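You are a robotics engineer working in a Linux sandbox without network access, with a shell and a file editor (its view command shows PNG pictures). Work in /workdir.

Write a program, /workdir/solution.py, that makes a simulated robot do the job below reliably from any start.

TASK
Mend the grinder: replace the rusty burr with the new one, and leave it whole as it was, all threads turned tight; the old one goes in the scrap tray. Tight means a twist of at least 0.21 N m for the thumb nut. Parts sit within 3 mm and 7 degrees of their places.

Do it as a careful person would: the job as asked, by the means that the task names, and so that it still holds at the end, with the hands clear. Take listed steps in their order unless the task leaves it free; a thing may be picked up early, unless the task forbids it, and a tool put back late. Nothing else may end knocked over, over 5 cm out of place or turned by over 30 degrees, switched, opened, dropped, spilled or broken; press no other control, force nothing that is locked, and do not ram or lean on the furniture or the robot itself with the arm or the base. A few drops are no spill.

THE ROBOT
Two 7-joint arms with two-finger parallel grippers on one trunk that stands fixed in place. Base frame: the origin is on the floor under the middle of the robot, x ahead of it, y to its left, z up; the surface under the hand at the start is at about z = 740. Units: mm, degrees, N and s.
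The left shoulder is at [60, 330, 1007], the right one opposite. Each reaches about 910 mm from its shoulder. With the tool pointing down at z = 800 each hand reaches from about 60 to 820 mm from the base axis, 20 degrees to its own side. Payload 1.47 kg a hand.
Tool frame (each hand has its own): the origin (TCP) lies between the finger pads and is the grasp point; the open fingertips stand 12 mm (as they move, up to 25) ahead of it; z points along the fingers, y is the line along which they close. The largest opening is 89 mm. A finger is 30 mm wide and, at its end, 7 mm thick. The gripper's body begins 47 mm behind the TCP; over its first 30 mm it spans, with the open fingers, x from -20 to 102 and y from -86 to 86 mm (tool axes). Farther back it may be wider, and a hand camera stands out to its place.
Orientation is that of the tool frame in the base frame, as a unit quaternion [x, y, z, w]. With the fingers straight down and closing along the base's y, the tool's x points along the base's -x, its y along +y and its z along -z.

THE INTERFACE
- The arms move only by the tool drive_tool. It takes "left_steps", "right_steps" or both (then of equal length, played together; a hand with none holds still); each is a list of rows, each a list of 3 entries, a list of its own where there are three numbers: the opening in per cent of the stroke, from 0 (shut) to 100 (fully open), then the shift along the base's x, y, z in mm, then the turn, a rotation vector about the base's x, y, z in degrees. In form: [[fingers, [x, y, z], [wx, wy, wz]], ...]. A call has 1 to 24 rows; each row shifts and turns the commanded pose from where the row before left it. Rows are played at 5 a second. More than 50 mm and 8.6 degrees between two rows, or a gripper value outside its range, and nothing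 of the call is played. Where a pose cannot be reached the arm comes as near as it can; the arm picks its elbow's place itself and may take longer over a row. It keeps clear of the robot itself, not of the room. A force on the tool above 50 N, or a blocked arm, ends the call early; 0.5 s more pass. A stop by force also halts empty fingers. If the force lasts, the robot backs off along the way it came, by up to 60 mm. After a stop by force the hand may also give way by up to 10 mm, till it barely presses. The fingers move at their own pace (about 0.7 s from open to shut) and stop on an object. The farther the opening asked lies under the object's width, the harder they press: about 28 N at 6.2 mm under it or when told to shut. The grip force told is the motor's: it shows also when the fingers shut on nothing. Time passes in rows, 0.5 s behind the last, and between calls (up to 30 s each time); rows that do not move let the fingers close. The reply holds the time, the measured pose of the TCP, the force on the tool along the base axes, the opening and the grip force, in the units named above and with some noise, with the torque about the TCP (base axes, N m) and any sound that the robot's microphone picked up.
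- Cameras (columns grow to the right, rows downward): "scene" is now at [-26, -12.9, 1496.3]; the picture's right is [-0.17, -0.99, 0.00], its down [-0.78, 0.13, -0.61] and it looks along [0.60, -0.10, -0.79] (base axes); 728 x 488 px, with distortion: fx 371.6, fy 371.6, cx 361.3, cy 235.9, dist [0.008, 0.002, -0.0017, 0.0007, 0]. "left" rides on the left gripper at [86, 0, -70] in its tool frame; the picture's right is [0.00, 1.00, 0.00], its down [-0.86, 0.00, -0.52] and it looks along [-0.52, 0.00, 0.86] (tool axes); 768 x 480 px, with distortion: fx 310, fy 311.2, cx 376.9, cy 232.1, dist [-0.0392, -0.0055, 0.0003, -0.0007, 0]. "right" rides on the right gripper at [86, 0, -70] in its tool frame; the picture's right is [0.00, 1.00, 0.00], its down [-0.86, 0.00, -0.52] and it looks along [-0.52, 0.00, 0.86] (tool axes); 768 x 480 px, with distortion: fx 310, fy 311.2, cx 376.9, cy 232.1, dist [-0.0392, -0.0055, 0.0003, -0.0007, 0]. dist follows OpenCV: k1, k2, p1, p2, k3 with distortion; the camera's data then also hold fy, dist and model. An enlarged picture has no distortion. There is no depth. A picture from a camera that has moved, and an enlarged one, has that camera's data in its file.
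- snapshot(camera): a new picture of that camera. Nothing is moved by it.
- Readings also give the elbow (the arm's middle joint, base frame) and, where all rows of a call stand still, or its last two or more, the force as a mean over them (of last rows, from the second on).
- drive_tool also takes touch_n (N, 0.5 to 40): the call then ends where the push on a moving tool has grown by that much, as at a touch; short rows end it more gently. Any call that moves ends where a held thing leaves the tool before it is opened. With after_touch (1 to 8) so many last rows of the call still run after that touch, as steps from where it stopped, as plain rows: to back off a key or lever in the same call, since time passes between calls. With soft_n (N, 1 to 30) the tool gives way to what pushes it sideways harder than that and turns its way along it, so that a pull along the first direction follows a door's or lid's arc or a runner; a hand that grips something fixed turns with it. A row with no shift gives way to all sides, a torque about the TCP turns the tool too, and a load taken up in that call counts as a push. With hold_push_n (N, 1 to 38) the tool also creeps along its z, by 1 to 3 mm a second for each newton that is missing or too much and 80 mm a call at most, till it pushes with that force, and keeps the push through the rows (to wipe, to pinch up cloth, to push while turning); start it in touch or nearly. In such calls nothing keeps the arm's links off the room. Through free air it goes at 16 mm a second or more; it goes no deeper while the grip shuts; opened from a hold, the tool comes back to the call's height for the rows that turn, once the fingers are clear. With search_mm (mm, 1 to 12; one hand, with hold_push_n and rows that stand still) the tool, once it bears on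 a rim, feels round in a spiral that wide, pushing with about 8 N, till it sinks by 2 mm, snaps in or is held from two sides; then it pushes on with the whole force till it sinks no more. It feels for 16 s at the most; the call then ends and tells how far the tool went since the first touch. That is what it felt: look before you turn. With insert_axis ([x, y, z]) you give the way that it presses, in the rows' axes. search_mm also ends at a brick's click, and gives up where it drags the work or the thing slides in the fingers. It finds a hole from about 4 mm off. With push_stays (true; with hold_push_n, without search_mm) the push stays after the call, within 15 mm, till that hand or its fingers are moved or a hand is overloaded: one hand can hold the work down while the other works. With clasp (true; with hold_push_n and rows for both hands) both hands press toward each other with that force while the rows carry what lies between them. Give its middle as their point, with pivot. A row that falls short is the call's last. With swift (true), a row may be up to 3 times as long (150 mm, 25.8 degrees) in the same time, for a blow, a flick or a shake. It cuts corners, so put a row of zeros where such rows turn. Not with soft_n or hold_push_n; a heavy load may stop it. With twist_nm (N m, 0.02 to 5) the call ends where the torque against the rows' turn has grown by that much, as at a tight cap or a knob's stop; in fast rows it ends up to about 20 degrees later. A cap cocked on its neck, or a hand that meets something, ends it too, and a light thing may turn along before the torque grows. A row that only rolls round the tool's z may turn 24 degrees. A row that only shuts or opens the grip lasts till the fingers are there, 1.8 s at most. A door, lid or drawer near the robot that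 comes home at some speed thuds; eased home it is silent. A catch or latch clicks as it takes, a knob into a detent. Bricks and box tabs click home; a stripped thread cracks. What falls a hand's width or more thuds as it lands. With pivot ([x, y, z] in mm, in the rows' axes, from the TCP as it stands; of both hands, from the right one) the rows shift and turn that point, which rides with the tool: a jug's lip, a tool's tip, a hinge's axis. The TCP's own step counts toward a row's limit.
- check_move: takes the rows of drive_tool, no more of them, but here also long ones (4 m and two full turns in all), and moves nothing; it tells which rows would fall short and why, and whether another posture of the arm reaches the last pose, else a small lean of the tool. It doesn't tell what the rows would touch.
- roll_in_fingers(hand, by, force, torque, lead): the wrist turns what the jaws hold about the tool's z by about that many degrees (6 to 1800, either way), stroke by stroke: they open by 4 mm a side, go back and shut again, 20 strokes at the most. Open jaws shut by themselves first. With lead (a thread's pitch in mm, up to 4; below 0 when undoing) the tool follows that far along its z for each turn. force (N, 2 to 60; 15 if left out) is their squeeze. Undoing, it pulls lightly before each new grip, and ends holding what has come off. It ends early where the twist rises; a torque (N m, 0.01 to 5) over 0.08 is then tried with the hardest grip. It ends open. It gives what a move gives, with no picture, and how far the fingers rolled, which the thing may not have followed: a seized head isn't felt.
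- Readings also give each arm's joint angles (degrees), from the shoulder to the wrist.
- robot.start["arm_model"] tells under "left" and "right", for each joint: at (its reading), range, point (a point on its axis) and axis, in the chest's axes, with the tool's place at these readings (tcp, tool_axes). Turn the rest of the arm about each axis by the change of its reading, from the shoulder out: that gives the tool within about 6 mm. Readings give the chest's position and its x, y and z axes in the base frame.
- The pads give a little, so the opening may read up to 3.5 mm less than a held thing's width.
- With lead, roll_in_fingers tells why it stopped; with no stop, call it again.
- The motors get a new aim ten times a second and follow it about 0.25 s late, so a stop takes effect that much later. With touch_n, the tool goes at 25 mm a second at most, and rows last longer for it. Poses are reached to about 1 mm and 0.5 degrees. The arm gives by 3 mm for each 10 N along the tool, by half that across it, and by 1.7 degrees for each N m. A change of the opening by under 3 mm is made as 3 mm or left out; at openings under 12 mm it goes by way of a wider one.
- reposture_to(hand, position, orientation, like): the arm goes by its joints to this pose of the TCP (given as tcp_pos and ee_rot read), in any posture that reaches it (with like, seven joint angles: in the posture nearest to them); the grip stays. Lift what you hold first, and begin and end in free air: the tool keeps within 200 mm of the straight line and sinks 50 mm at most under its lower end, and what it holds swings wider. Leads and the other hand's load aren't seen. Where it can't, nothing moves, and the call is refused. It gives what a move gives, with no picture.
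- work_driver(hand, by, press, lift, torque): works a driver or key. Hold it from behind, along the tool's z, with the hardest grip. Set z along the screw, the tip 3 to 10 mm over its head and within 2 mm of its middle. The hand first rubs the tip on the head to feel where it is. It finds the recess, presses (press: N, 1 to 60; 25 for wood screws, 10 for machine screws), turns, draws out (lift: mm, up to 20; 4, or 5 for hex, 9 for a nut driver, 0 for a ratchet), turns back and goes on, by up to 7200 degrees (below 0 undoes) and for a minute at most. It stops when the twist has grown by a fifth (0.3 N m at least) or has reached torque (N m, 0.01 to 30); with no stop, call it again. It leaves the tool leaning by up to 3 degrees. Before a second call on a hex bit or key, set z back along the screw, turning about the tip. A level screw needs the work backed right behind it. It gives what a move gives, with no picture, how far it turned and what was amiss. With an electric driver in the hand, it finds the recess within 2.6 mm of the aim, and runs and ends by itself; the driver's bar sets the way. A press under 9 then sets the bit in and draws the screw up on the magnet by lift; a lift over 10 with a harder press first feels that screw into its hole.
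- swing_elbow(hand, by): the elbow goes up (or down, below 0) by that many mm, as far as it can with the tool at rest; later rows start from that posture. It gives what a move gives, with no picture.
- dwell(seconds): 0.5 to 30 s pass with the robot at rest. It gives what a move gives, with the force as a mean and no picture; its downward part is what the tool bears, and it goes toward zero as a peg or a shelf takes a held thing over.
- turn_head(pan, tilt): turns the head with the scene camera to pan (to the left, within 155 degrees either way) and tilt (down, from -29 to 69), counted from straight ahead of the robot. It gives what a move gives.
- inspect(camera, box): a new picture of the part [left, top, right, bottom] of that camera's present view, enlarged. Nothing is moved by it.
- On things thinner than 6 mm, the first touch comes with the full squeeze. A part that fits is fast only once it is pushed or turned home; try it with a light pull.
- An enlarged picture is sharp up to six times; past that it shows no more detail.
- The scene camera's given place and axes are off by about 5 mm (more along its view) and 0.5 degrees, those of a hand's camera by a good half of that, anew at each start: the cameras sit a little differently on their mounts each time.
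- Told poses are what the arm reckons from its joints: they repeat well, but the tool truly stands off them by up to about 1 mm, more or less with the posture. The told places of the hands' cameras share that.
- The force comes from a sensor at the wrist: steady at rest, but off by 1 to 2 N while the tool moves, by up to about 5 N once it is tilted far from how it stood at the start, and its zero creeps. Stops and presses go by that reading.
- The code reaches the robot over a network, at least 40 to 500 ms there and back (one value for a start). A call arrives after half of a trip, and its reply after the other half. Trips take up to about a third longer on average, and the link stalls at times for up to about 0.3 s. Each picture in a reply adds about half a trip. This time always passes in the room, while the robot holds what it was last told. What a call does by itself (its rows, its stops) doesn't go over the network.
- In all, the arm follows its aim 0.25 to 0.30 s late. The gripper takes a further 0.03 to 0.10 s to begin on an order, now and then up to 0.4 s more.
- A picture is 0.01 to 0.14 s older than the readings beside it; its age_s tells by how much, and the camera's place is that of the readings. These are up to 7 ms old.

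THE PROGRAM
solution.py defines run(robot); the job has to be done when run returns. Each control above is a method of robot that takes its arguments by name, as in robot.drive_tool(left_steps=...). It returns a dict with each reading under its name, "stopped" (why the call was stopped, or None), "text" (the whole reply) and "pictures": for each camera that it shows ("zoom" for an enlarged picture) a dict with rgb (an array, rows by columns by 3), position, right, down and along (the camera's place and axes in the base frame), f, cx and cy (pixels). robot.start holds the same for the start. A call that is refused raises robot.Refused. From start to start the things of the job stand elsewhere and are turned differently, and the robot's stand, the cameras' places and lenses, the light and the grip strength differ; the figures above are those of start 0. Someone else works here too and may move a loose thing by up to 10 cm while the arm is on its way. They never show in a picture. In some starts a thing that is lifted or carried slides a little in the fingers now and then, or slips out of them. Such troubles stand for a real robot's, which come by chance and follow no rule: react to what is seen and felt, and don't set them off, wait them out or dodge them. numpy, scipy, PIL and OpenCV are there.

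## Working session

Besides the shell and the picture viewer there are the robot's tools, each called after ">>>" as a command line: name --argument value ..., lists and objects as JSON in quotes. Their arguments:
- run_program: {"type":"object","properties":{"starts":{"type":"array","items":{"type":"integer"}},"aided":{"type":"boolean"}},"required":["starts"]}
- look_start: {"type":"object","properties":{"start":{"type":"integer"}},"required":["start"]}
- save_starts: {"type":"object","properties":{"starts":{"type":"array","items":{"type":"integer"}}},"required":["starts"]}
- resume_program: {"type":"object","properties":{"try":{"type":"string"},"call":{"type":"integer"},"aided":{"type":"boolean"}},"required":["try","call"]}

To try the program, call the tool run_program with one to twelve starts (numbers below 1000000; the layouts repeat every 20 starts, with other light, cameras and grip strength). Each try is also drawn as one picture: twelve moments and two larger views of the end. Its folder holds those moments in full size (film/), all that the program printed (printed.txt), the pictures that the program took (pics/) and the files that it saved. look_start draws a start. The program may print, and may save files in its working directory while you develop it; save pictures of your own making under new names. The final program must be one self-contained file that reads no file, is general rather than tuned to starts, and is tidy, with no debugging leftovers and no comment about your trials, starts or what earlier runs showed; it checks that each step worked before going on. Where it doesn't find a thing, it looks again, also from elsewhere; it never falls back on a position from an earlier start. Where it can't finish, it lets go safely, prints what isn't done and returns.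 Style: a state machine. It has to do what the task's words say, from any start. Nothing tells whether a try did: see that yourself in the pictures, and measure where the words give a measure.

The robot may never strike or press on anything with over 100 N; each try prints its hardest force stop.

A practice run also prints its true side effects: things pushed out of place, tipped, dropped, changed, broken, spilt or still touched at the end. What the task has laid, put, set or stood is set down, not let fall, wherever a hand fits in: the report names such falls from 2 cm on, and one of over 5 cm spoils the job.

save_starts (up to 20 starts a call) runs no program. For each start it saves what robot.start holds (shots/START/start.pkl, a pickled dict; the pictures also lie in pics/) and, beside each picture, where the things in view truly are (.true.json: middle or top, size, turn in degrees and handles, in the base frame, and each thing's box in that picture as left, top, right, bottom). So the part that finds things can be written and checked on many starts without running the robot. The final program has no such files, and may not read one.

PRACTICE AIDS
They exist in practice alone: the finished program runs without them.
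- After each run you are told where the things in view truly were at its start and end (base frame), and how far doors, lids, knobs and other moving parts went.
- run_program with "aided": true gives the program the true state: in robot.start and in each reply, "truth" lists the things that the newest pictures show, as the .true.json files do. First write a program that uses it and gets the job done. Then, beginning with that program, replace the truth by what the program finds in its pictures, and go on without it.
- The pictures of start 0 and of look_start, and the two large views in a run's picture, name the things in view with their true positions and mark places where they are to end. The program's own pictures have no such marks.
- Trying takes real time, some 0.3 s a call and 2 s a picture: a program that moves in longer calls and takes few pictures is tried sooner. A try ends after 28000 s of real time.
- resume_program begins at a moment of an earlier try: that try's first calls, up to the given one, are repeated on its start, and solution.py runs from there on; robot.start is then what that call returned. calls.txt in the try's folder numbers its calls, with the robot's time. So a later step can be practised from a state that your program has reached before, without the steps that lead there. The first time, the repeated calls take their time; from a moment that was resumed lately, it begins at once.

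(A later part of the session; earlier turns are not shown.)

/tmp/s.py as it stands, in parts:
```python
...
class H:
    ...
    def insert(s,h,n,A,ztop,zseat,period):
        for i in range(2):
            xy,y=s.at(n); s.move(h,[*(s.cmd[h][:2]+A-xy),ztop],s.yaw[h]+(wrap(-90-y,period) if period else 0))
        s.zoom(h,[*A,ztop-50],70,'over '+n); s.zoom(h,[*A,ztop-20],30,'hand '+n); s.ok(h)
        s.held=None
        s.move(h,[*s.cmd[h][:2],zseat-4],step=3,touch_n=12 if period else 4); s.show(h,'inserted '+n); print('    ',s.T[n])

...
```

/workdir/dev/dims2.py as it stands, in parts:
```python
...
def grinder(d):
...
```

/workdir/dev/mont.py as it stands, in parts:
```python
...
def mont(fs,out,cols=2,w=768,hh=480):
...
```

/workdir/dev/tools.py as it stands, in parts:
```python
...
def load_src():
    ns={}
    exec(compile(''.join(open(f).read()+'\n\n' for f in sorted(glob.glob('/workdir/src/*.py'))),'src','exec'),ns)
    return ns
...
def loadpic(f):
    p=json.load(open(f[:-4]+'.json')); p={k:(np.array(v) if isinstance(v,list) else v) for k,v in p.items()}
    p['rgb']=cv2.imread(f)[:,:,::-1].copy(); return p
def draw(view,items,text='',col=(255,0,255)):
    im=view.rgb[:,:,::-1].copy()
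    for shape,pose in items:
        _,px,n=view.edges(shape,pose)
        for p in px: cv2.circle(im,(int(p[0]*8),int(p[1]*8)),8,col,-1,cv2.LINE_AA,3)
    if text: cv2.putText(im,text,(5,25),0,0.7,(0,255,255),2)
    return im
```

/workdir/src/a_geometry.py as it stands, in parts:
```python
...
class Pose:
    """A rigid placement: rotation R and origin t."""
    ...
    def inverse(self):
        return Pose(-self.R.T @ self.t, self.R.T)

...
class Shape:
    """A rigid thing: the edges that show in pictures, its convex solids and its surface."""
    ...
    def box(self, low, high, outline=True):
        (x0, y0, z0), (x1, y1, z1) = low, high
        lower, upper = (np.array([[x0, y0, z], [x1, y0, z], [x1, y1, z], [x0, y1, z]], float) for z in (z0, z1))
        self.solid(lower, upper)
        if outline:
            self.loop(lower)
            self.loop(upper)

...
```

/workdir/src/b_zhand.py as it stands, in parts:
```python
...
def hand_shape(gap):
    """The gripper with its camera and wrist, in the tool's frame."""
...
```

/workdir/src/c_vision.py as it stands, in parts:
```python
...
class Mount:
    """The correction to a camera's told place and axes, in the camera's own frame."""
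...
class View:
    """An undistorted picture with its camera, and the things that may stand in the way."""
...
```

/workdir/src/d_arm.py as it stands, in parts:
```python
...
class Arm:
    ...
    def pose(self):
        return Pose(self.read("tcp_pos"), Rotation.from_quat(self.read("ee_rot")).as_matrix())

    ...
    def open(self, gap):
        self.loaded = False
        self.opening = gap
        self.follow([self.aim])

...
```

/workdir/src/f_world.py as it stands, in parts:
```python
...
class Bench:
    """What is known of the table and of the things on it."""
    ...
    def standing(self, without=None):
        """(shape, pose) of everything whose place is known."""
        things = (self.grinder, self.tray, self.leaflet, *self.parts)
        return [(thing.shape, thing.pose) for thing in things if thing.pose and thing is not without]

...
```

```bash
cd /workdir && ls dev runs | head -100 && cat dev/hook.py dev/verbose.py dev/build.sh dev/sub.py dev/tools.py dev/mont.py
```

```text
dev:
aided.py
base.py
build.sh
dims.py
dims2.py
dims3.py
hook.py
lib.py
mont.py
sub.py
t_scene.py
tools.py
verbose.py

runs:
002_start1
003_start0
004_start0
005_start0
006_start0
007_start0
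008_start0
009_start0
010_start0
011_start1
011_start2
012_start0
012_start1
012_start10
012_start11
012_start2
012_start3
012_start4
012_start5
012_start6
012_start7
012_start8
012_start9
013_start16
014_start3
015_start0
016_start0


# ======================================================================= DEV HOOK (not part of the final program)
import time as _time, pickle as _pickle, sys as _sys, traceback as _tb
class _Dev: n=0; job=None; truth={}; k=0; cases=[]; t0=_time.process_time()
_NAMES={'new burr':'burr','crank':'grinder crank'}
def _fmt(p): return 'None' if p is None else '[%.1f %.1f %.1f yaw %.1f tilt %.1f]'%(*p.t,p.yaw,p.tilt)
def _truth(thing):
    t=_Dev.truth.get(_NAMES.get(thing.name,thing.name))
    return '' if not t else ' TRUE %s yaw %s tilt %s'%(t['centre'],t['yaw'],t['tilt'])
class _Robot:
    def __init__(s,r): s._r=r; s.start=r.start; s.Refused=r.Refused
    def __getattr__(s,name):
        f=getattr(s._r,name)
        def g(**k):
            if name=='drive_tool' and _SABOTAGE: k=_SABOTAGE(k)
            r=f(**k); _Dev.n+=1
            for t in r.get('truth',[]):
                if 'centre' in t: _Dev.truth[t['name']]=t
            ex=[l for l in r['text'].split('\n') if l.startswith('heard')]
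            if ex: print('   #%d SOUND'%_Dev.n,ex)
            if name=='check_move' and 'short' in r['text']: print('   #%d'%_Dev.n,r['text'][:170])
            if name=='drive_tool' and (r['stopped'] or _VERBOSE):
                h='left' if 'left_steps' in k else 'right'
                print('   #%d %s'%(_Dev.n,(r['stopped'] or '')[:45]),len(k[h+'_steps']),r[h+'_tcp_pos'],'F',r[h+'_ft_force'],'T',r[h+'_torque'],'gap',r[h+'_finger_gap'],'J7',r[h+'_joint angles'][6])
            return r
        return g
_SABOTAGE=None; _VERBOSE=False
def _save(name,views,items,text):
    ims=[]
    for v in views[:3]:
        im=np.ascontiguousarray(v.rgb[:,:,::-1])
        for sh,p in items:
            if p is not None:
                for q in v.edges(sh,p)[1][::2]: cv2.circle(im,(int(q[0]*8),int(q[1]*8)),8,(255,0,255),-1,cv2.LINE_AA,3)
        cv2.putText(im,text,(5,22),0,0.65,(0,255,255),2); ims.append(cv2.resize(im,(768,480)))
    cv2.imwrite('m%03d_%s.jpg'%(_Dev.k,name),np.hstack(ims),[1,80]); _Dev.k+=1
_match=match
def match(thing,guesses,views,radius,cell,spread,keep=3):
    t=_time.process_time(); who=_sys._getframe(1).f_code.co_name
    pose,score=_match(thing,guesses,views,radius,cell,spread,keep)
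    extra=''
    if pose is not None: extra=' mid %s colour %.2f'%(pose(thing.shape.middle).round(1),colour_match(thing,pose,views[0]))
    print('   m%03d #%d %s %s %.2f %s%s%s (%.1fs)'%(_Dev.k,_Dev.n,who,thing.name,score,_fmt(pose),extra,_truth(thing),_time.process_time()-t))
    _Dev.cases.append(dict(k=_Dev.k,who=who,thing=thing.name,pose=pose and (pose.t,pose.R),score=score,first=(guesses[0][0].t,guesses[0][0].R) if guesses else None,
        truth=dict(_Dev.truth),bench=_bench(),views=[dict(f=v.f,c=v.centre,told=(v.told.t,v.told.R),corr=(v.mount.correction.t,v.mount.correction.R),n=v._n,hand=v._hand) for v in views]))
    _save(who,views,[(thing.shape,pose)],'%d %s %s %.2f'%(_Dev.k,who,thing.name,score))
    return pose,score
def _bench():
    b=_Dev.job.bench
    return {t.name:t.pose and (t.pose.t,t.pose.R) for t in (b.grinder,b.tray,b.leaflet,*b.parts)}
_look=Camera.look
def _look2(self,*a):
    v=_look(self,*a); v._n=_Dev.n; arm=_Dev.job.arm; v._hand=None if self.name=='scene' else (arm.gap,arm.pose.t,arm.pose.R); return v
Camera.look=_look2
def _wrap(name):
    f=getattr(Job,name)
    def g(self):
        print('%s #%d t=%.0f cpu=%.0f %s %s %s'%(name.upper(),_Dev.n,self.arm.readings['time'],_time.process_time()-_Dev.t0,self.arm.name,self.part and self.part.name,self.errand))
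        return f(self)
    setattr(Job,name,g)
for _n in 'survey calibrate find take unscrew lift carry set_down mount screw tighten check recover back_off give_up finish'.split(): _wrap(_n)
_plan=Job.plan_for
def _plan2(self,errand,arms,grasps,source):
    t=_time.process_time(); p=_plan(self,errand,arms,grasps,source); a=p.arm
    d=lambda P:'%s spin %.0f lean %.0f'%(P.t.round(0),a.spin(P.R),180-P.tilt)
    print('   plan',a.name,'from',d(source@p.grasp.tool) if source else '-','to',d(p.goal@p.grasp.tool),'goal',_fmt(p.goal),'cost %.1f'%p.grasp.cost,'(%.1fs)'%(_time.process_time()-t)); return p
Job.plan_for=_plan2
_ref=Job.refine_camera
def _ref2(self,views,rise):
    _ref(self,views,rise); c=self.arm.camera.mount.correction; b=self.bench
    print('   camera',self.arm.name,c.t.round(2),rotvec(c.R).round(2),'grinder',b.grinder.pose.t.round(2),'hopper %.2f'%agreement(HOPPER,b.grinder.pose,views))
    _save('calib',views,[(HOPPER,b.grinder.pose)]+[(p.shape,p.pose) for p in b.parts],'calib')
Job.refine_camera=_ref2
_sh=Job.sight_hopper
def _sh2(self,view):
    a=self.bench.grinder.pose.t; _sh(self,view); print('   hopper trim',(self.bench.grinder.pose.t-a).round(2))
Job.sight_hopper=_sh2
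def run(robot):
    _Dev.job=Job(_Robot(robot))
    try: _Dev.job.run()
    except Exception: print(_tb.format_exc())
    finally: _pickle.dump(_Dev.cases,open('cases.pkl','wb'))
_VERBOSE=True
#!/bin/bash
# usage: build.sh [extra files appended]
cd /workdir
python - "$@" <<'PY'
import sys,glob
s='\n\n'.join(open(f).read().rstrip('\n')+'\n' for f in sorted(glob.glob('src/*.py')))
for f in sys.argv[1:]: s+=open(f).read()
open('solution.py','w').write(s)
compile(s,'solution.py','exec')
PY
def sub(f,*pairs):
    f='/workdir/'+f
    s=open(f).read()
    for a,b in zip(pairs[::2],pairs[1::2]):
        assert s.count(a)==1,(s.count(a),a)
        s=s.replace(a,b)
    open(f,'w').write(s)
import sys,glob,pickle,json,cv2,numpy as np,time
sys.path.insert(0,'/workdir/dev')
from mont import mont
def load_src():
    ns={}
    exec(compile(''.join(open(f).read()+'\n\n' for f in sorted(glob.glob('/workdir/src/*.py'))),'src','exec'),ns)
    return ns
def loadlog(d):
    L=pickle.load(open(d+'/log.pkl','rb'))
    for e in L: e['pic']['rgb']=cv2.imdecode(e['pic']['rgb'],1)
    return L
def loadpic(f):
    p=json.load(open(f[:-4]+'.json')); p={k:(np.array(v) if isinstance(v,list) else v) for k,v in p.items()}
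    p['rgb']=cv2.imread(f)[:,:,::-1].copy(); return p
def draw(view,items,text='',col=(255,0,255)):
    im=view.rgb[:,:,::-1].copy()
    for shape,pose in items:
        _,px,n=view.edges(shape,pose)
        for p in px: cv2.circle(im,(int(p[0]*8),int(p[1]*8)),8,col,-1,cv2.LINE_AA,3)
    if text: cv2.putText(im,text,(5,25),0,0.7,(0,255,255),2)
    return im
import cv2,numpy as np,sys
def mont(fs,out,cols=2,w=768,hh=480):
    ims=[]
    for f in fs:
        im=cv2.imread(f) if isinstance(f,str) else f
        s=min(w/im.shape[1],hh/im.shape[0]); im=cv2.resize(im,None,fx=s,fy=s,interpolation=cv2.INTER_AREA) if s!=1 else im
        c=np.zeros((hh,w,3),np.uint8); c[:im.shape[0],:im.shape[1]]=im[:hh,:w]
        if isinstance(f,str): cv2.putText(c,f.split('/')[-1][:-4] if len(f.split('/'))<3 else f.split('/')[-3]+' '+f.split('/')[-1][:-4],(4,14),0,0.45,(0,255,255),1)
        ims.append(c)
    while len(ims)%cols: ims.append(np.zeros((hh,w,3),np.uint8))
    cv2.imwrite(out,np.vstack([np.hstack(ims[i:i+cols]) for i in range(0,len(ims),cols)]))
if __name__=='__main__':
    fs=sys.argv[1:]
    if len(fs)<=6: mont(fs,'/tmp/a.png')
    elif len(fs)<=12: mont(fs,'/tmp/a.png',3,512,320)
    else: mont(fs,'/tmp/a.png',4,384,240)
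```

```bash
cd /workdir && grep -v "^   #[0-9]*  " runs/016_start0/printed.txt | cut -c1-220 | tail -n 150
```

```text
   m012 #25 examine new burr 0.86 [604.0 192.1 740.4 yaw 38.1 tilt 0.1] mid [604.  192.1 768.4] colour 1.00 TRUE [603.0, 192.0, 768.0] yaw -52.0 tilt 0 (1.4s)
TAKE #25 t=79 cpu=32 left thumb nut table
   plan left from [571.  40. 925.] spin 75 lean 0 to [390.  70. 769.] spin 75 lean 0 goal [390.0 70.0 740.2 yaw 0.1 tilt 0.0] cost 0.4 (0.2s)
   hopper trim [0.06 0.2  0.  ]
   m013 #29 confirm thumb nut 0.85 [570.6 39.7 896.1 yaw 0.2 tilt 0.2] mid [570.6  39.7 903.6] colour 1.00 TRUE [570.0, 40.0, 903.0] yaw -90.0 tilt 0 (0.3s)
   hopper trim [ 0.08 -0.04  0.  ]
   m014 #31 confirm thumb nut 0.80 [570.7 39.7 896.1 yaw 0.1 tilt 0.4] mid [570.7  39.7 903.6] colour 1.00 TRUE [570.0, 40.0, 903.0] yaw -90.0 tilt 0 (0.3s)
UNSCREW #31 t=88 cpu=33 left thumb nut table
   #36 stopped in row 5 (left hand): the force on th 9 [570.7, 39.6, 926.1] F [0.4, 1.5, -0.2] T [0.01, -0.07, 0.03] gap 28.8 J7 72.4
   #41 stopped in row 4 (left hand): the force on th 9 [570.4, 39.4, 927.0] F [-1.1, 0.1, 0.0] T [0.03, -0.07, 0.03] gap 28.8 J7 71.1
   #47 stopped in row 6 (left hand): the force on th 9 [570.3, 39.2, 927.7] F [-1.3, 1.3, -1.0] T [0.04, -0.1, 0.03] gap 28.8 J7 72.4
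   #53 stopped in row 5 (left hand): the force on th 9 [570.2, 38.6, 928.2] F [-5.2, -0.8, 0.3] T [0.03, -0.1, 0.02] gap 28.8 J7 72.1
   #59 stopped in row 5 (left hand): the force on th 9 [569.9, 38.1, 929.1] F [-1.4, -1.2, 0.1] T [0.01, -0.11, 0.03] gap 28.8 J7 72.3
   #65 stopped in row 4 (left hand): the force on th 9 [570.5, 39.8, 929.5] F [-1.2, 0.0, 0.0] T [0.01, -0.09, 0.02] gap 28.8 J7 71.6
   #70 stopped in row 5 (left hand): the force on th 9 [570.3, 39.1, 930.7] F [-1.0, -2.5, -0.8] T [-0.06, -0.08, 0.0] gap 28.8 J7 72.4
   #76 stopped in row 5 (left hand): the force on th 9 [570.3, 38.3, 932.0] F [-1.4, -2.2, -1.6] T [-0.01, -0.08, 0.03] gap 28.8 J7 72.6
   #82 stopped in row 4 (left hand): the force on th 9 [570.1, 38.9, 932.8] F [-0.6, -0.5, -0.7] T [0.07, -0.09, 0.0] gap 28.8 J7 72.6
LIFT #88 t=205 cpu=34 left thumb nut table
CARRY #89 t=207 cpu=34 left thumb nut table
   m015 #90 measure_hold thumb nut 0.89 [571.0 38.8 941.5 yaw -120.1 tilt 0.2] mid [571.   38.8 949. ] colour 1.00 TRUE [570.0, 39.0, 949.0] yaw 150.0 tilt 0 (0.6s)
   plan left from - to [391.  70. 772.] spin 135 lean 0 goal [390.0 70.0 740.2 yaw 120.1 tilt 0.0] cost 0.4 (0.1s)
SET_DOWN #92 t=213 cpu=34 left thumb nut table
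   #94 stopped in row 7 (left hand): the force on th 10 [390.8, 69.8, 772.4] F [-0.6, -0.2, -0.4] T [0.04, -0.12, 0.0] gap 28.8 J7 -47.7
CHECK #97 t=221 cpu=34 left thumb nut table
   m016 #98 confirm thumb nut 0.91 [390.3 69.7 740.6 yaw 119.8 tilt 0.6] mid [390.3  69.6 748. ] colour 1.00 TRUE [390.0, 70.0, 747.0] yaw 30.0 tilt 0 (0.3s)
TAKE #98 t=221 cpu=35 left crank table
   #100 right hand would fall short: row 19, 20, 21, 22 (row 19: the arm would meet the other arm; short by 18.0 mm and 0.0 degrees; another posture of the arm reaches the last p
   plan left from [571.  40. 905.] spin 90 lean 0 to [310. -33. 769.] spin 90 lean 0 goal [310.0 -32.7 740.2 yaw -89.9 tilt 0.0] cost 0.0 (0.3s)
   hopper trim [-0.27  0.    0.  ]
   m017 #105 confirm crank 0.65 [571.0 39.8 875.9 yaw -89.4 tilt 2.1] mid [570.6   2.3 896.6] colour 1.00 TRUE [570.0, 2.0, 896.0] yaw -90.0 tilt 3 (0.3s)
   hopper trim [-0.06  0.04  0.  ]
   m018 #108 confirm crank 0.65 [570.1 41.0 874.8 yaw -90.3 tilt 1.2] mid [570.    3.2 895.1] colour 1.00 TRUE [570.0, 2.0, 896.0] yaw -90.0 tilt 3 (0.3s)
LIFT #110 t=235 cpu=36 left crank table
CARRY #111 t=238 cpu=36 left crank table
   m019 #112 measure_hold crank 0.62 [571.2 42.7 924.8 yaw -89.4 tilt 4.7] mid [571.    3.8 942.9] colour 1.00 TRUE [570.0, 2.0, 945.0] yaw -90.0 tilt 3 (0.6s)
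   plan left from - to [310. -33. 769.] spin 89 lean 5 goal [310.0 -32.7 740.2 yaw -89.9 tilt 0.0] cost 0.0 (0.1s)
SET_DOWN #114 t=244 cpu=37 left crank table
   #116 stopped in row 8 (left hand): the force on th 10 [310.7, -33.7, 767.7] F [-0.3, -0.5, -0.5] T [0.1, -0.08, 0.0] gap 26.0 J7 -74.8
CHECK #119 t=252 cpu=37 left crank table
   m020 #120 confirm crank 0.74 [310.2 -33.9 739.3 yaw -91.2 tilt 1.2] mid [309.9 -71.4 760.1] colour 1.00 TRUE [309.0, -72.0, 761.0] yaw -91.0 tilt 0 (0.3s)
TAKE #120 t=252 cpu=37 left rusty burr tray
   plan right from [570.  40. 881.] spin -90 lean 0 to [ 464. -225.  805.] spin -90 lean 0 goal [464.4 -225.3 744.2 yaw -90.0 tilt 0.0] cost 0.0 (0.1s)
   hopper trim [-1.72  0.15  0.  ]
   m021 #127 confirm rusty burr 0.69 [568.7 39.9 819.9 yaw -89.7 tilt 0.2] mid [568.7  39.8 847.9] colour 1.00 TRUE [570.0, 40.0, 848.0] yaw -90.0 tilt 0 (0.2s)
   hopper trim [ 0.37 -0.5   0.  ]
   m022 #130 confirm rusty burr 0.78 [569.0 39.5 819.8 yaw -89.5 tilt 0.3] mid [569.1  39.3 847.8] colour 1.00 TRUE [570.0, 40.0, 848.0] yaw -90.0 tilt 0 (0.2s)
LIFT #131 t=271 cpu=38 right rusty burr tray
CARRY #132 t=276 cpu=38 right rusty burr tray
   m023 #133 measure_hold rusty burr 0.71 [567.9 40.5 923.1 yaw -90.0 tilt 1.1] mid [568.4  40.2 951.1] colour 1.00 TRUE [570.0, 39.0, 951.0] yaw -90.0 tilt 0 (0.5s)
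   plan right from - to [ 465. -226.  804.] spin -90 lean 1 goal [464.4 -225.3 744.2 yaw -90.0 tilt 0.0] cost 0.0 (0.0s)
   m024 #136 sweep scrap tray 0.72 [465.2 -222.3 739.6 yaw -59.9 tilt 0.0] mid [ 465.2 -222.3  750.6] colour 1.00 TRUE [465.0, -223.0, 751.0] yaw -60.0 tilt 0 (4.0s)
SET_DOWN #136 t=282 cpu=43 right rusty burr tray
   #138 stopped in row 6 (right hand): the force on t 10 [465.6, -226.4, 804.7] F [0.0, -0.6, -2.1] T [0.08, 0.0, 0.0] gap 23.9 J7 -85.2
CHECK #141 t=294 cpu=43 right rusty burr tray
   m025 #142 confirm rusty burr 0.69 [465.5 -224.8 745.0 yaw -89.7 tilt 1.3] mid [ 465.3 -225.4  773. ] colour 1.00 TRUE [466.0, -226.0, 772.0] yaw -90.0 tilt 0 (0.3s)
TAKE #142 t=294 cpu=43 right new burr shaft
   plan left from [604. 192. 801.] spin 38 lean 0 to [569.  39. 881.] spin 90 lean 0 goal [569.1 39.4 820.2 yaw 90.1 tilt 0.0] cost 0.0 (0.1s)
   m026 #147 confirm new burr 0.94 [604.9 192.5 740.8 yaw 38.2 tilt 0.1] mid [604.9 192.6 768.8] colour 1.00 TRUE [603.0, 192.0, 768.0] yaw -52.0 tilt 0 (0.3s)
   m027 #150 confirm new burr 0.85 [604.7 192.5 740.9 yaw 38.2 tilt 0.1] mid [604.7 192.5 768.9] colour 1.00 TRUE [603.0, 192.0, 768.0] yaw -52.0 tilt 0 (0.3s)
LIFT #152 t=311 cpu=44 left new burr shaft
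CARRY #153 t=314 cpu=44 left new burr shaft
   m028 #154 measure_hold new burr 0.84 [605.2 191.7 770.5 yaw 38.2 tilt 0.3] mid [605.3 191.6 798.5] colour 1.00 TRUE [604.0, 191.0, 798.0] yaw -52.0 tilt 0 (0.4s)
   plan left from - to [569.  39. 880.] spin 90 lean 0 goal [569.1 39.4 820.2 yaw 90.1 tilt 0.0] cost 0.0 (0.0s)
MOUNT #156 t=318 cpu=44 left new burr shaft
   m029 #157 measure_hold new burr 0.73 [568.2 38.1 922.6 yaw 90.0 tilt 0.4] mid [568.4  38.  950.6] colour 1.00 TRUE [568.0, 37.0, 950.0] yaw 0.0 tilt 0 (0.5s)
   hopper trim [1.01 0.73 0.  ]
CHECK #165 t=335 cpu=45 left new burr shaft
   hopper trim [0.15 0.2  0.  ]
   m030 #166 confirm new burr 0.83 [570.4 40.3 821.1 yaw 89.9 tilt 0.1] mid [570.4  40.3 849.1] colour 1.00 TRUE [570.0, 40.0, 848.0] yaw 0.0 tilt 0 (0.3s)
TAKE #166 t=335 cpu=45 left crank shaft
   #168 right hand would fall short: row 19, 20, 21, 22 (row 19: the arm would meet the other arm; short by 12.0 mm and 0.0 degrees; no clear posture reaches the last pose from h
   plan left from [311. -34. 768.] spin 89 lean 1 to [570.  40. 905.] spin 90 lean 0 goal [570.2 40.3 876.2 yaw -89.9 tilt 0.0] cost 0.0 (0.2s)
   m031 #173 confirm crank 0.71 [310.1 -33.7 739.5 yaw -91.3 tilt 2.1] mid [309.9 -71.3 760.1] colour 1.00 TRUE [309.0, -72.0, 761.0] yaw -91.0 tilt 0 (0.3s)
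   m032 #176 confirm crank 0.66 [309.9 -33.2 739.5 yaw -91.3 tilt 1.8] mid [309.8 -70.7 760.2] colour 1.00 TRUE [309.0, -72.0, 761.0] yaw -91.0 tilt 0 (0.3s)
LIFT #178 t=349 cpu=46 left crank shaft
CARRY #179 t=351 cpu=46 left crank shaft
   m033 #180 measure_hold crank 0.70 [309.5 -34.7 770.1 yaw -90.7 tilt 1.9] mid [309.7 -72.  791.1] colour 1.00 TRUE [309.0, -72.0, 791.0] yaw -91.0 tilt 0 (0.4s)
   plan left from - to [310. -32. 768.] spin 90 lean 1 goal [310.0 -32.7 740.2 yaw -89.9 tilt 0.0] cost 0.0 (0.1s)
SET_DOWN #182 t=354 cpu=47 left crank shaft
   #184 stopped in row 7 (left hand): the force on th 10 [309.9, -32.8, 768.4] F [-0.5, -1.2, -0.3] T [0.17, -0.03, 0.0] gap 26.0 J7 1.3
CHECK #187 t=362 cpu=47 left crank shaft
   m034 #188 confirm crank 0.72 [310.1 -33.5 740.3 yaw -89.4 tilt 0.2] mid [310.4 -70.8 761.4] colour 1.00 TRUE [309.0, -71.0, 761.0] yaw -90.0 tilt 0 (0.3s)
TAKE #188 t=362 cpu=47 left crank shaft
   #189 right hand would fall short: row 8, 9, 10, 11, 12 (row 8: the arm would meet the other arm; short by 39.0 mm and 3.0 degrees; no clear posture reaches the last pose from 
   plan left from [310. -33. 769.] spin 91 lean 0 to [570.  40. 905.] spin 90 lean 0 goal [570.2 40.3 876.2 yaw -89.9 tilt 0.0] cost 0.0 (0.1s)
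   m035 #192 confirm crank 0.74 [310.1 -33.5 740.3 yaw -89.4 tilt 0.2] mid [310.5 -70.8 761.4] colour 1.00 TRUE [309.0, -71.0, 761.0] yaw -90.0 tilt 0 (0.2s)
   m036 #195 confirm crank 0.68 [310.3 -33.2 740.1 yaw -89.1 tilt 1.2] mid [310.5 -70.5 761.3] colour 1.00 TRUE [309.0, -71.0, 761.0] yaw -90.0 tilt 0 (0.3s)
LIFT #196 t=370 cpu=48 left crank shaft
CARRY #197 t=372 cpu=48 left crank shaft
   m037 #198 measure_hold crank 0.72 [310.7 -32.9 770.2 yaw -89.7 tilt 1.4] mid [310.4 -70.2 791.2] colour 1.00 TRUE [309.0, -70.0, 791.0] yaw -90.0 tilt 0 (0.4s)
   plan left from - to [570.  41. 905.] spin 90 lean 1 goal [570.2 40.3 876.2 yaw -89.9 tilt 0.0] cost 0.0 (0.0s)
MOUNT #200 t=378 cpu=48 left crank shaft
   m038 #201 measure_hold crank 0.69 [570.2 40.8 922.4 yaw -89.8 tilt 0.4] mid [570.2   3.4 943.3] colour 1.00 TRUE [569.0, 3.0, 943.0] yaw -90.0 tilt 1 (0.5s)
   hopper trim [ 0.42 -0.48  0.  ]
CHECK #206 t=388 cpu=49 left crank shaft
   hopper trim [-0.43  0.31  0.  ]
   m039 #207 confirm crank 0.62 [570.5 41.5 875.5 yaw -88.8 tilt 1.3] mid [571.2   3.7 895.7] colour 1.00 TRUE [570.0, 2.0, 896.0] yaw -90.0 tilt 3 (0.3s)
TAKE #207 t=388 cpu=49 left thumb nut shaft
   plan left from [390.  69. 769.] spin 75 lean 1 to [570.  40. 925.] spin 75 lean 0 goal [570.2 40.1 896.2 yaw 120.1 tilt 0.0] cost 0.4 (0.0s)
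   m040 #212 confirm thumb nut 0.93 [390.8 70.2 740.7 yaw 120.5 tilt 0.5] mid [390.8  70.1 748.2] colour 1.00 TRUE [390.0, 70.0, 747.0] yaw 30.0 tilt 0 (0.2s)
   m041 #215 confirm thumb nut 0.94 [390.9 69.9 740.8 yaw 120.7 tilt 0.2] mid [390.9  69.9 748.3] colour 1.00 TRUE [390.0, 70.0, 747.0] yaw 30.0 tilt 0 (0.3s)
LIFT #216 t=399 cpu=50 left thumb nut shaft
CARRY #217 t=401 cpu=50 left thumb nut shaft
   m042 #218 measure_hold thumb nut 0.93 [390.8 70.5 769.8 yaw 120.7 tilt 0.4] mid [390.8  70.5 777.3] colour 1.00 TRUE [390.0, 70.0, 777.0] yaw 30.0 tilt 0 (0.5s)
   plan left from - to [570.  40. 925.] spin 75 lean 0 goal [570.2 40.1 896.2 yaw 120.1 tilt 0.0] cost 0.4 (0.0s)
   #220 SOUND ['heard: thud']
   #220 stopped in row 9 (left hand): the held thing  13 [504.9, 50.8, 905.7] F [-0.3, -0.3, -0.5] T [0.04, -0.06, 0.0] gap 0.0 J7 -44.7
The thumb nut slipped out of the fingers.
RECOVER #220 t=405 cpu=50 left thumb nut shaft
   #230 right hand would fall short: row 12, 13 (row 12: the arm would meet the other arm; short by 39.0 mm and 1.0 degrees; no clear posture reaches the last pose from here; it 
   #231 right hand would fall short: row 12, 13 (row 12: the arm would meet the other arm; short by 39.0 mm and 0.0 degrees; no clear posture reaches the last pose from here; it 
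   #232 right hand would fall short: row 12, 13 (row 12: the arm would meet the other arm; short by 39.0 mm and 3.0 degrees; no clear posture reaches the last pose from here; it 
   #233 right hand would fall short: row 12, 13 (row 12: the arm would meet the other arm; short by 39.0 mm and 2.0 degrees; no clear posture reaches the last pose from here; it 
   #234 right hand would fall short: row 12, 13 (row 12: the arm would meet the other arm; short by 39.0 mm and 3.0 degrees; no clear posture reaches the last pose from here; it 
   m043 #237 search_hopper thumb nut 0.00 None TRUE [476.0, 55.0, 747.0] yaw 30.0 tilt 0 (1.7s)
   m044 #237 search_hopper thumb nut 0.08 [532.1 71.2 860.1 yaw 147.0 tilt 62.1] mid [526.9  75.2 863.6] colour 0.39 TRUE [476.0, 55.0, 747.0] yaw 30.0 tilt 0 (7.9s)
FIND #237 t=423 cpu=60 left thumb nut None
   m045 #242 examine thumb nut 0.82 [477.2 55.0 740.3 yaw -0.0 tilt 0.4] mid [477.2  55.  747.8] colour 1.00 TRUE [476.0, 55.0, 747.0] yaw 30.0 tilt 0 (0.6s)
TAKE #242 t=442 cpu=61 left thumb nut shaft
   #243 right hand would fall short: row 13, 14, 15, 16 (row 13: the arm would meet the other arm; short by 33.0 mm and 3.0 degrees; no clear posture reaches the last pose from h
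   plan left from [477.  55. 773.] spin -15 lean 0 to [570.  40. 928.] spin 15 lean 0 goal [570.2 40.1 896.2 yaw 30.1 tilt 0.0] cost 1.5 (0.1s)
   m046 #248 confirm thumb nut 0.91 [477.4 55.0 740.5 yaw 0.4 tilt 0.4] mid [477.4  55.  748. ] colour 1.00 TRUE [476.0, 55.0, 747.0] yaw 30.0 tilt 0 (0.3s)
   #250 stopped in row 10 (left hand): the force on t 10 [478.9, 55.7, 774.4] F [-0.3, -0.9, 0.8] T [0.13, -0.11, -0.02] gap 45.3 J7 -115.6
   m047 #251 confirm thumb nut 0.91 [477.4 55.1 740.6 yaw 0.4 tilt 0.2] mid [477.4  55.1 748.1] colour 1.00 TRUE [476.0, 55.0, 747.0] yaw 30.0 tilt 0 (0.4s)
TAKE #252 t=455 cpu=62 left thumb nut shaft
   #253 right hand would fall short: row 13, 14, 15 (row 13: the arm would meet the other arm; short by 35.0 mm and 3.0 degrees; no clear posture reaches the last pose from here;
   plan left from [477.  55. 773.] spin -15 lean 0 to [570.  40. 928.] spin 15 lean 0 goal [570.2 40.1 896.2 yaw 30.1 tilt 0.0] cost 1.5 (0.1s)
   m048 #259 confirm thumb nut 0.91 [477.3 55.0 740.7 yaw 0.9 tilt 0.4] mid [477.3  55.1 748.2] colour 1.00 TRUE [476.0, 55.0, 747.0] yaw 30.0 tilt 0 (0.4s)
   m049 #261 confirm thumb nut 0.92 [477.2 55.3 740.8 yaw 1.0 tilt 0.2] mid [477.1  55.3 748.3] colour 1.00 TRUE [476.0, 55.0, 747.0] yaw 30.0 tilt 0 (0.3s)
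LIFT #263 t=468 cpu=63 left thumb nut shaft
CARRY #264 t=470 cpu=63 left thumb nut shaft
   m050 #265 measure_hold thumb nut 0.83 [477.2 55.1 769.5 yaw 0.6 tilt 0.3] mid [477.2  55.1 777. ] colour 1.00 TRUE [476.0, 55.0, 777.0] yaw 30.0 tilt 0 (0.5s)
   plan left from - to [570.  40. 930.] spin 15 lean 1 goal [570.2 40.1 896.2 yaw 30.1 tilt 0.0] cost 1.5 (0.0s)
   #267 stopped in row 3 (left hand): the held thing  3 [477.4, 55.1, 861.4] F [-0.6, -1.0, 0.0] T [0.14, -0.1, -0.01] gap 0.0 J7 -117.2
The thumb nut slipped out of the fingers.
RECOVER #267 t=472 cpu=64 left thumb nut shaft
FIND #270 t=480 cpu=64 left thumb nut None
   m051 #274 examine thumb nut 0.70 [489.3 97.9 740.1 yaw -3.8 tilt 0.8] mid [489.2  97.8 747.6] colour 1.00 TRUE [490.0, 99.0, 747.0] yaw -65.0 tilt 180 (0.6s)
TAKE #274 t=483 cpu=65 left thumb nut shaft
   #275 right hand would fall short: row 13, 14, 15, 16 (row 13: the arm would meet the other arm; short by 17.0 mm and 1.0 degrees; no clear posture reaches the last pose from h
   plan left from [489.  98. 775.] spin -19 lean 1 to [570.  40. 931.] spin 15 lean 0 goal [570.2 40.1 896.2 yaw 30.1 tilt 0.0] cost 2.9 (0.1s)
   m052 #280 confirm thumb nut 0.61 [488.9 99.3 740.1 yaw -4.6 tilt 1.3] mid [488.8  99.2 747.6] colour 1.00 TRUE [490.0, 99.0, 747.0] yaw -65.0 tilt 180 (0.4s)
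   m053 #283 confirm thumb nut 0.52 [488.4 99.6 740.0 yaw -4.8 tilt 2.2] mid [488.1  99.6 747.5] colour 1.00 TRUE [490.0, 99.0, 747.0] yaw -65.0 tilt 180 (0.3s)
RECOVER #285 t=497 cpu=65 left thumb nut shaft
FIND #288 t=505 cpu=65 left thumb nut None
   m054 #292 examine thumb nut 0.72 [490.5 98.3 755.4 yaw -156.6 tilt 179.3] mid [490.6  98.4 747.9] colour 1.00 TRUE [490.0, 98.0, 748.0] yaw -66.0 tilt 179 (0.6s)
TAKE #292 t=509 cpu=66 left thumb nut shaft
Giving up: there is no way to move the thumb nut.
GIVE_UP #292 t=509 cpu=67 left thumb nut shaft
Not done: the thumb nut on and tight.
```

```bash
cd /workdir/runs/016_start0 && ls | head -80 && ls pics | tail -20 && python ../../dev/mont.py m045_examine.jpg m047_confirm.jpg m051_examine.jpg m054_examine.jpg m052_confirm.jpg m053_confirm.jpg
```

```text
calls.txt
cases.pkl
film
film.png
m000_sweep.jpg
m001_sweep.jpg
m002_sweep.jpg
m003_align_camera.jpg
m004_align_camera.jpg
m005_read_stack.jpg
m006_read_stack.jpg
m007_calib.jpg
m008_calib.jpg
m009_align_camera.jpg
m010_align_camera.jpg
m011_calib.jpg
m012_examine.jpg
m013_confirm.jpg
m014_confirm.jpg
m015_measure_hold.jpg
m016_confirm.jpg
m017_confirm.jpg
m018_confirm.jpg
m019_measure_hold.jpg
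m020_confirm.jpg
m021_confirm.jpg
m022_confirm.jpg
m023_measure_hold.jpg
m024_sweep.jpg
m025_confirm.jpg
m026_confirm.jpg
m027_confirm.jpg
m028_measure_hold.jpg
m029_measure_hold.jpg
m030_confirm.jpg
m031_confirm.jpg
m032_confirm.jpg
m033_measure_hold.jpg
m034_confirm.jpg
m035_confirm.jpg
m036_confirm.jpg
m037_measure_hold.jpg
m038_measure_hold.jpg
m039_confirm.jpg
m040_confirm.jpg
m041_confirm.jpg
m042_measure_hold.jpg
m043_search_hopper.jpg
m044_search_hopper.jpg
m045_examine.jpg
m046_confirm.jpg
m047_confirm.jpg
m048_confirm.jpg
m049_confirm.jpg
m050_measure_hold.jpg
m051_examine.jpg
m052_confirm.jpg
m053_confirm.jpg
m054_examine.jpg
pics
printed.txt
solution.py
289_zoom.json
289_zoom.png
298_zoom.json
298_zoom.png
300_zoom.json
300_zoom.png
304_zoom.json
304_zoom.png
310_zoom.json
310_zoom.png
314_zoom.json
314_zoom.png
320_zoom.json
320_zoom.png
323_zoom.json
323_zoom.png
329_zoom.json
329_zoom.png
333_zoom.json
333_zoom.png
```

View /tmp/a.png

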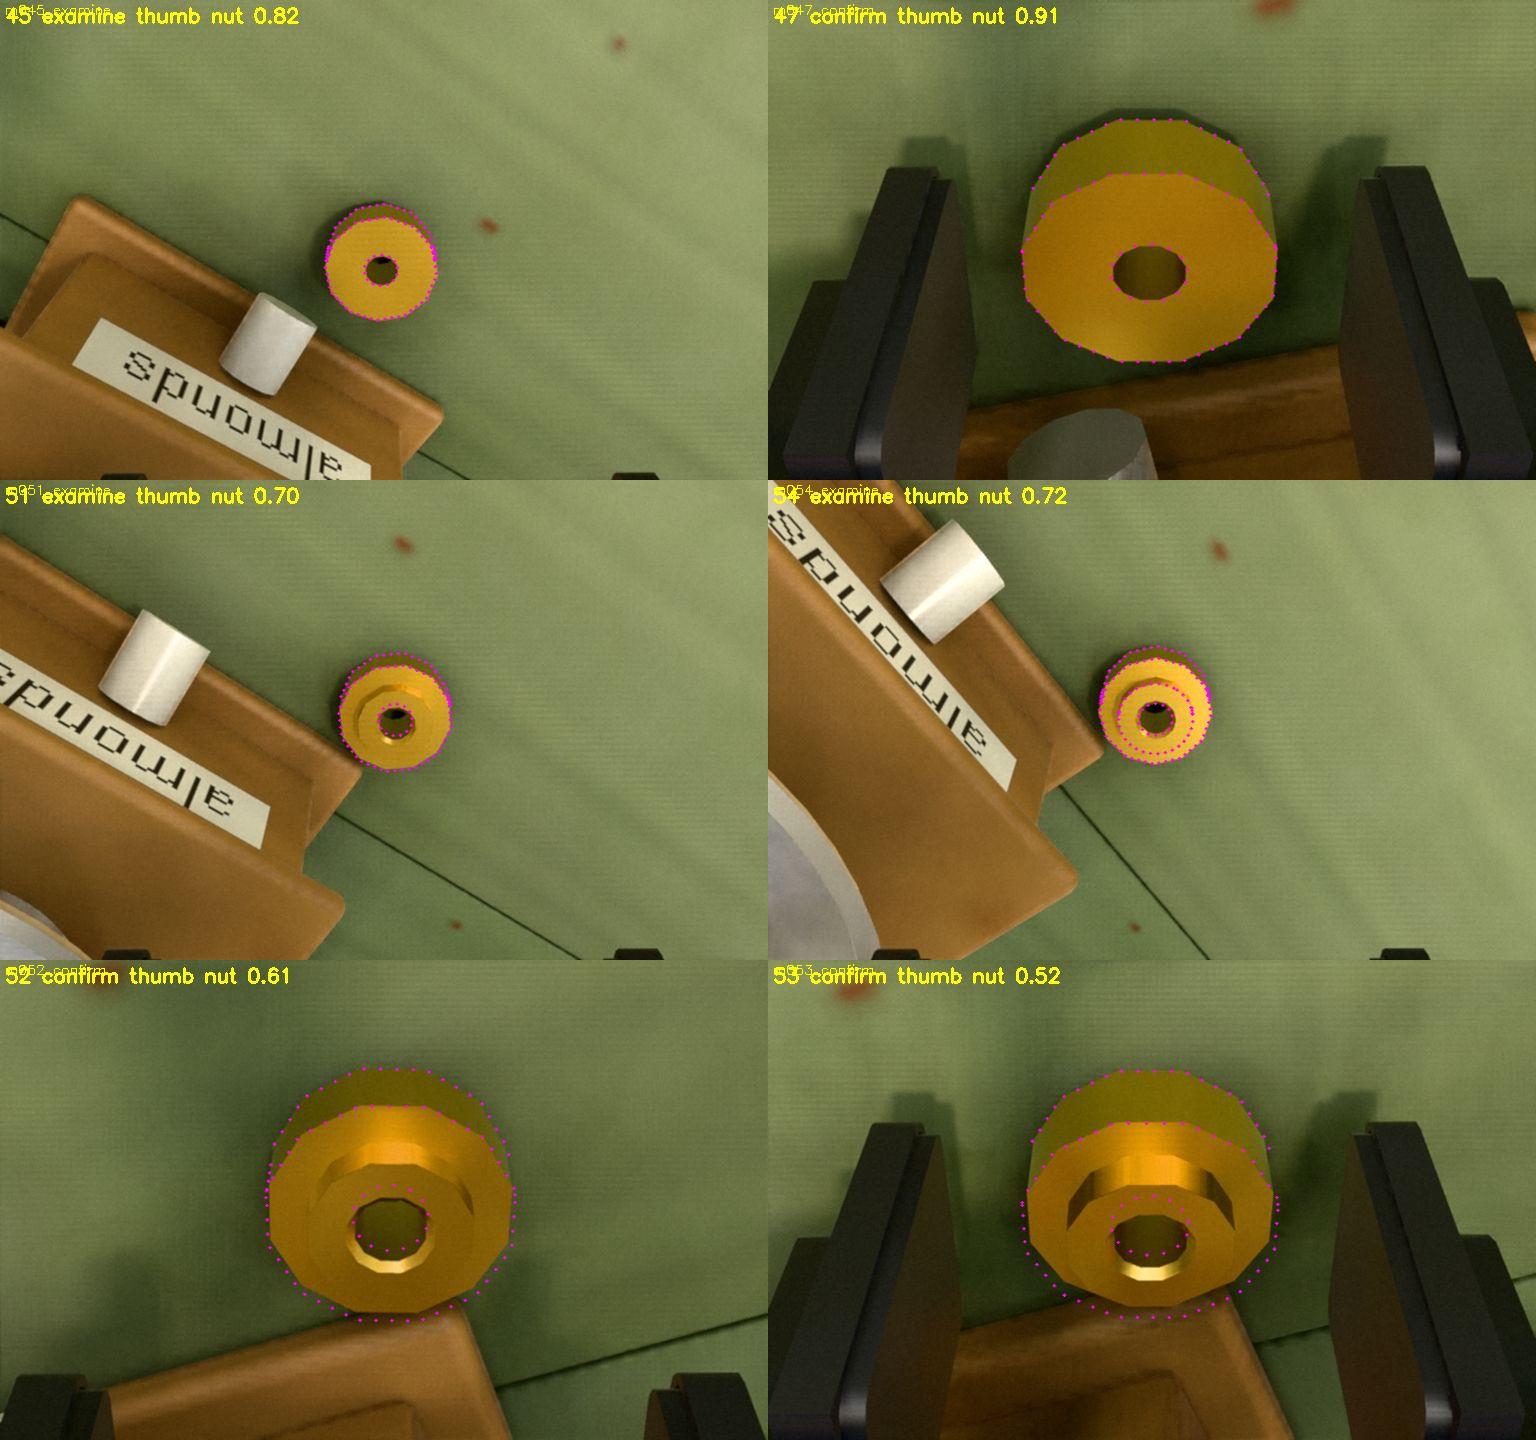

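```bash
cd /workdir && cat > dev/cases.py <<'EOF'
import sys; sys.path.insert(0,'/workdir/dev')
from tools import *
import os
ns=load_src(); globals().update({k:v for k,v in ns.items() if not k.startswith('__')})
def load_cases(run):
    d='/workdir/runs/'+run
    cs=pickle.load(open(d+'/cases.pkl','rb'))
    for c in cs: c['dir']=d
    return cs
def picfile(d,n):
    # n-th call (1-based, all kinds) -> picture file
    lines=[l for l in open(d+'/calls.txt')]
    return lines
def bench_of(c):
    b=Bench()
    for t in (b.grinder,b.tray,b.leaflet,*b.parts):
        p=c['bench'][t.name]; t.pose=p and Pose(*p)
    b.level=b.grinder.pose.t[2] if b.grinder.pose else 740
    return b
def thing_of(b,c): return [t for t in (b.grinder,b.tray,b.leaflet,*b.parts) if t.name==c['thing']][0]
_idx={}
def views_of(c,b=None):
    b=b or bench_of(c); d=c['dir']
    if d not in _idx:
        _idx[d]=[(f,json.load(open(f[:-4]+'.json'))) for f in sorted(glob.glob(d+'/pics/*_zoom.png'))]
    out=[]
    for v in c['views']:
        eye=Pose(*v['told']).inverse().t
        f=min(_idx[d],key=lambda e:np.linalg.norm(np.array(e[1]['position'])-eye)+abs(e[1]['f']-v['f'])+abs(e[1]['cx']-v['c'][0])+abs(e[1]['cy']-v['c'][1]))[0]
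        m=Mount(1,1); m.correction=Pose(*v['corr'])
        sc=b.standing(thing_of(b,c)) if c['thing']!='hopper' else []
        if v['hand']: sc=sc+[(hand_shape(max(round(v['hand'][0])-1,0)),Pose(*v['hand'][1:]))]
        w=View(loadpic(f),m,sc); w.file=f; out.append(w)
    return out
EOF
cat > /tmp/t1.py <<'EOF'
import sys; sys.path.insert(0,'/workdir/dev')
from cases import *
cs={c['k']:c for c in load_cases('016_start0')}
ims=[]
for k in (45,51,54,7+6):
    c=cs[k]; b=bench_of(c); v=views_of(c,b)[0]; v.screens=[]
    sh=Shape(1.5)
    sh.box((-79, -10, 12), (-55, 10, 34)); sh.box((-13, -85, 0), (13, 85, 10)); sh.box((-61,-61,0),(61,61,8));sh.box((-60,-60,70),(60,60,77.5))
    ims.append(draw(v,[(sh,b.grinder.pose)],str(k)))
mont(ims,'/tmp/a.png')
EOF
python /tmp/t1.py; python dev/mont.py runs/016_start0/m000_sweep.jpg >/dev/null; python /tmp/t1.py
```

```text
(no output)
```

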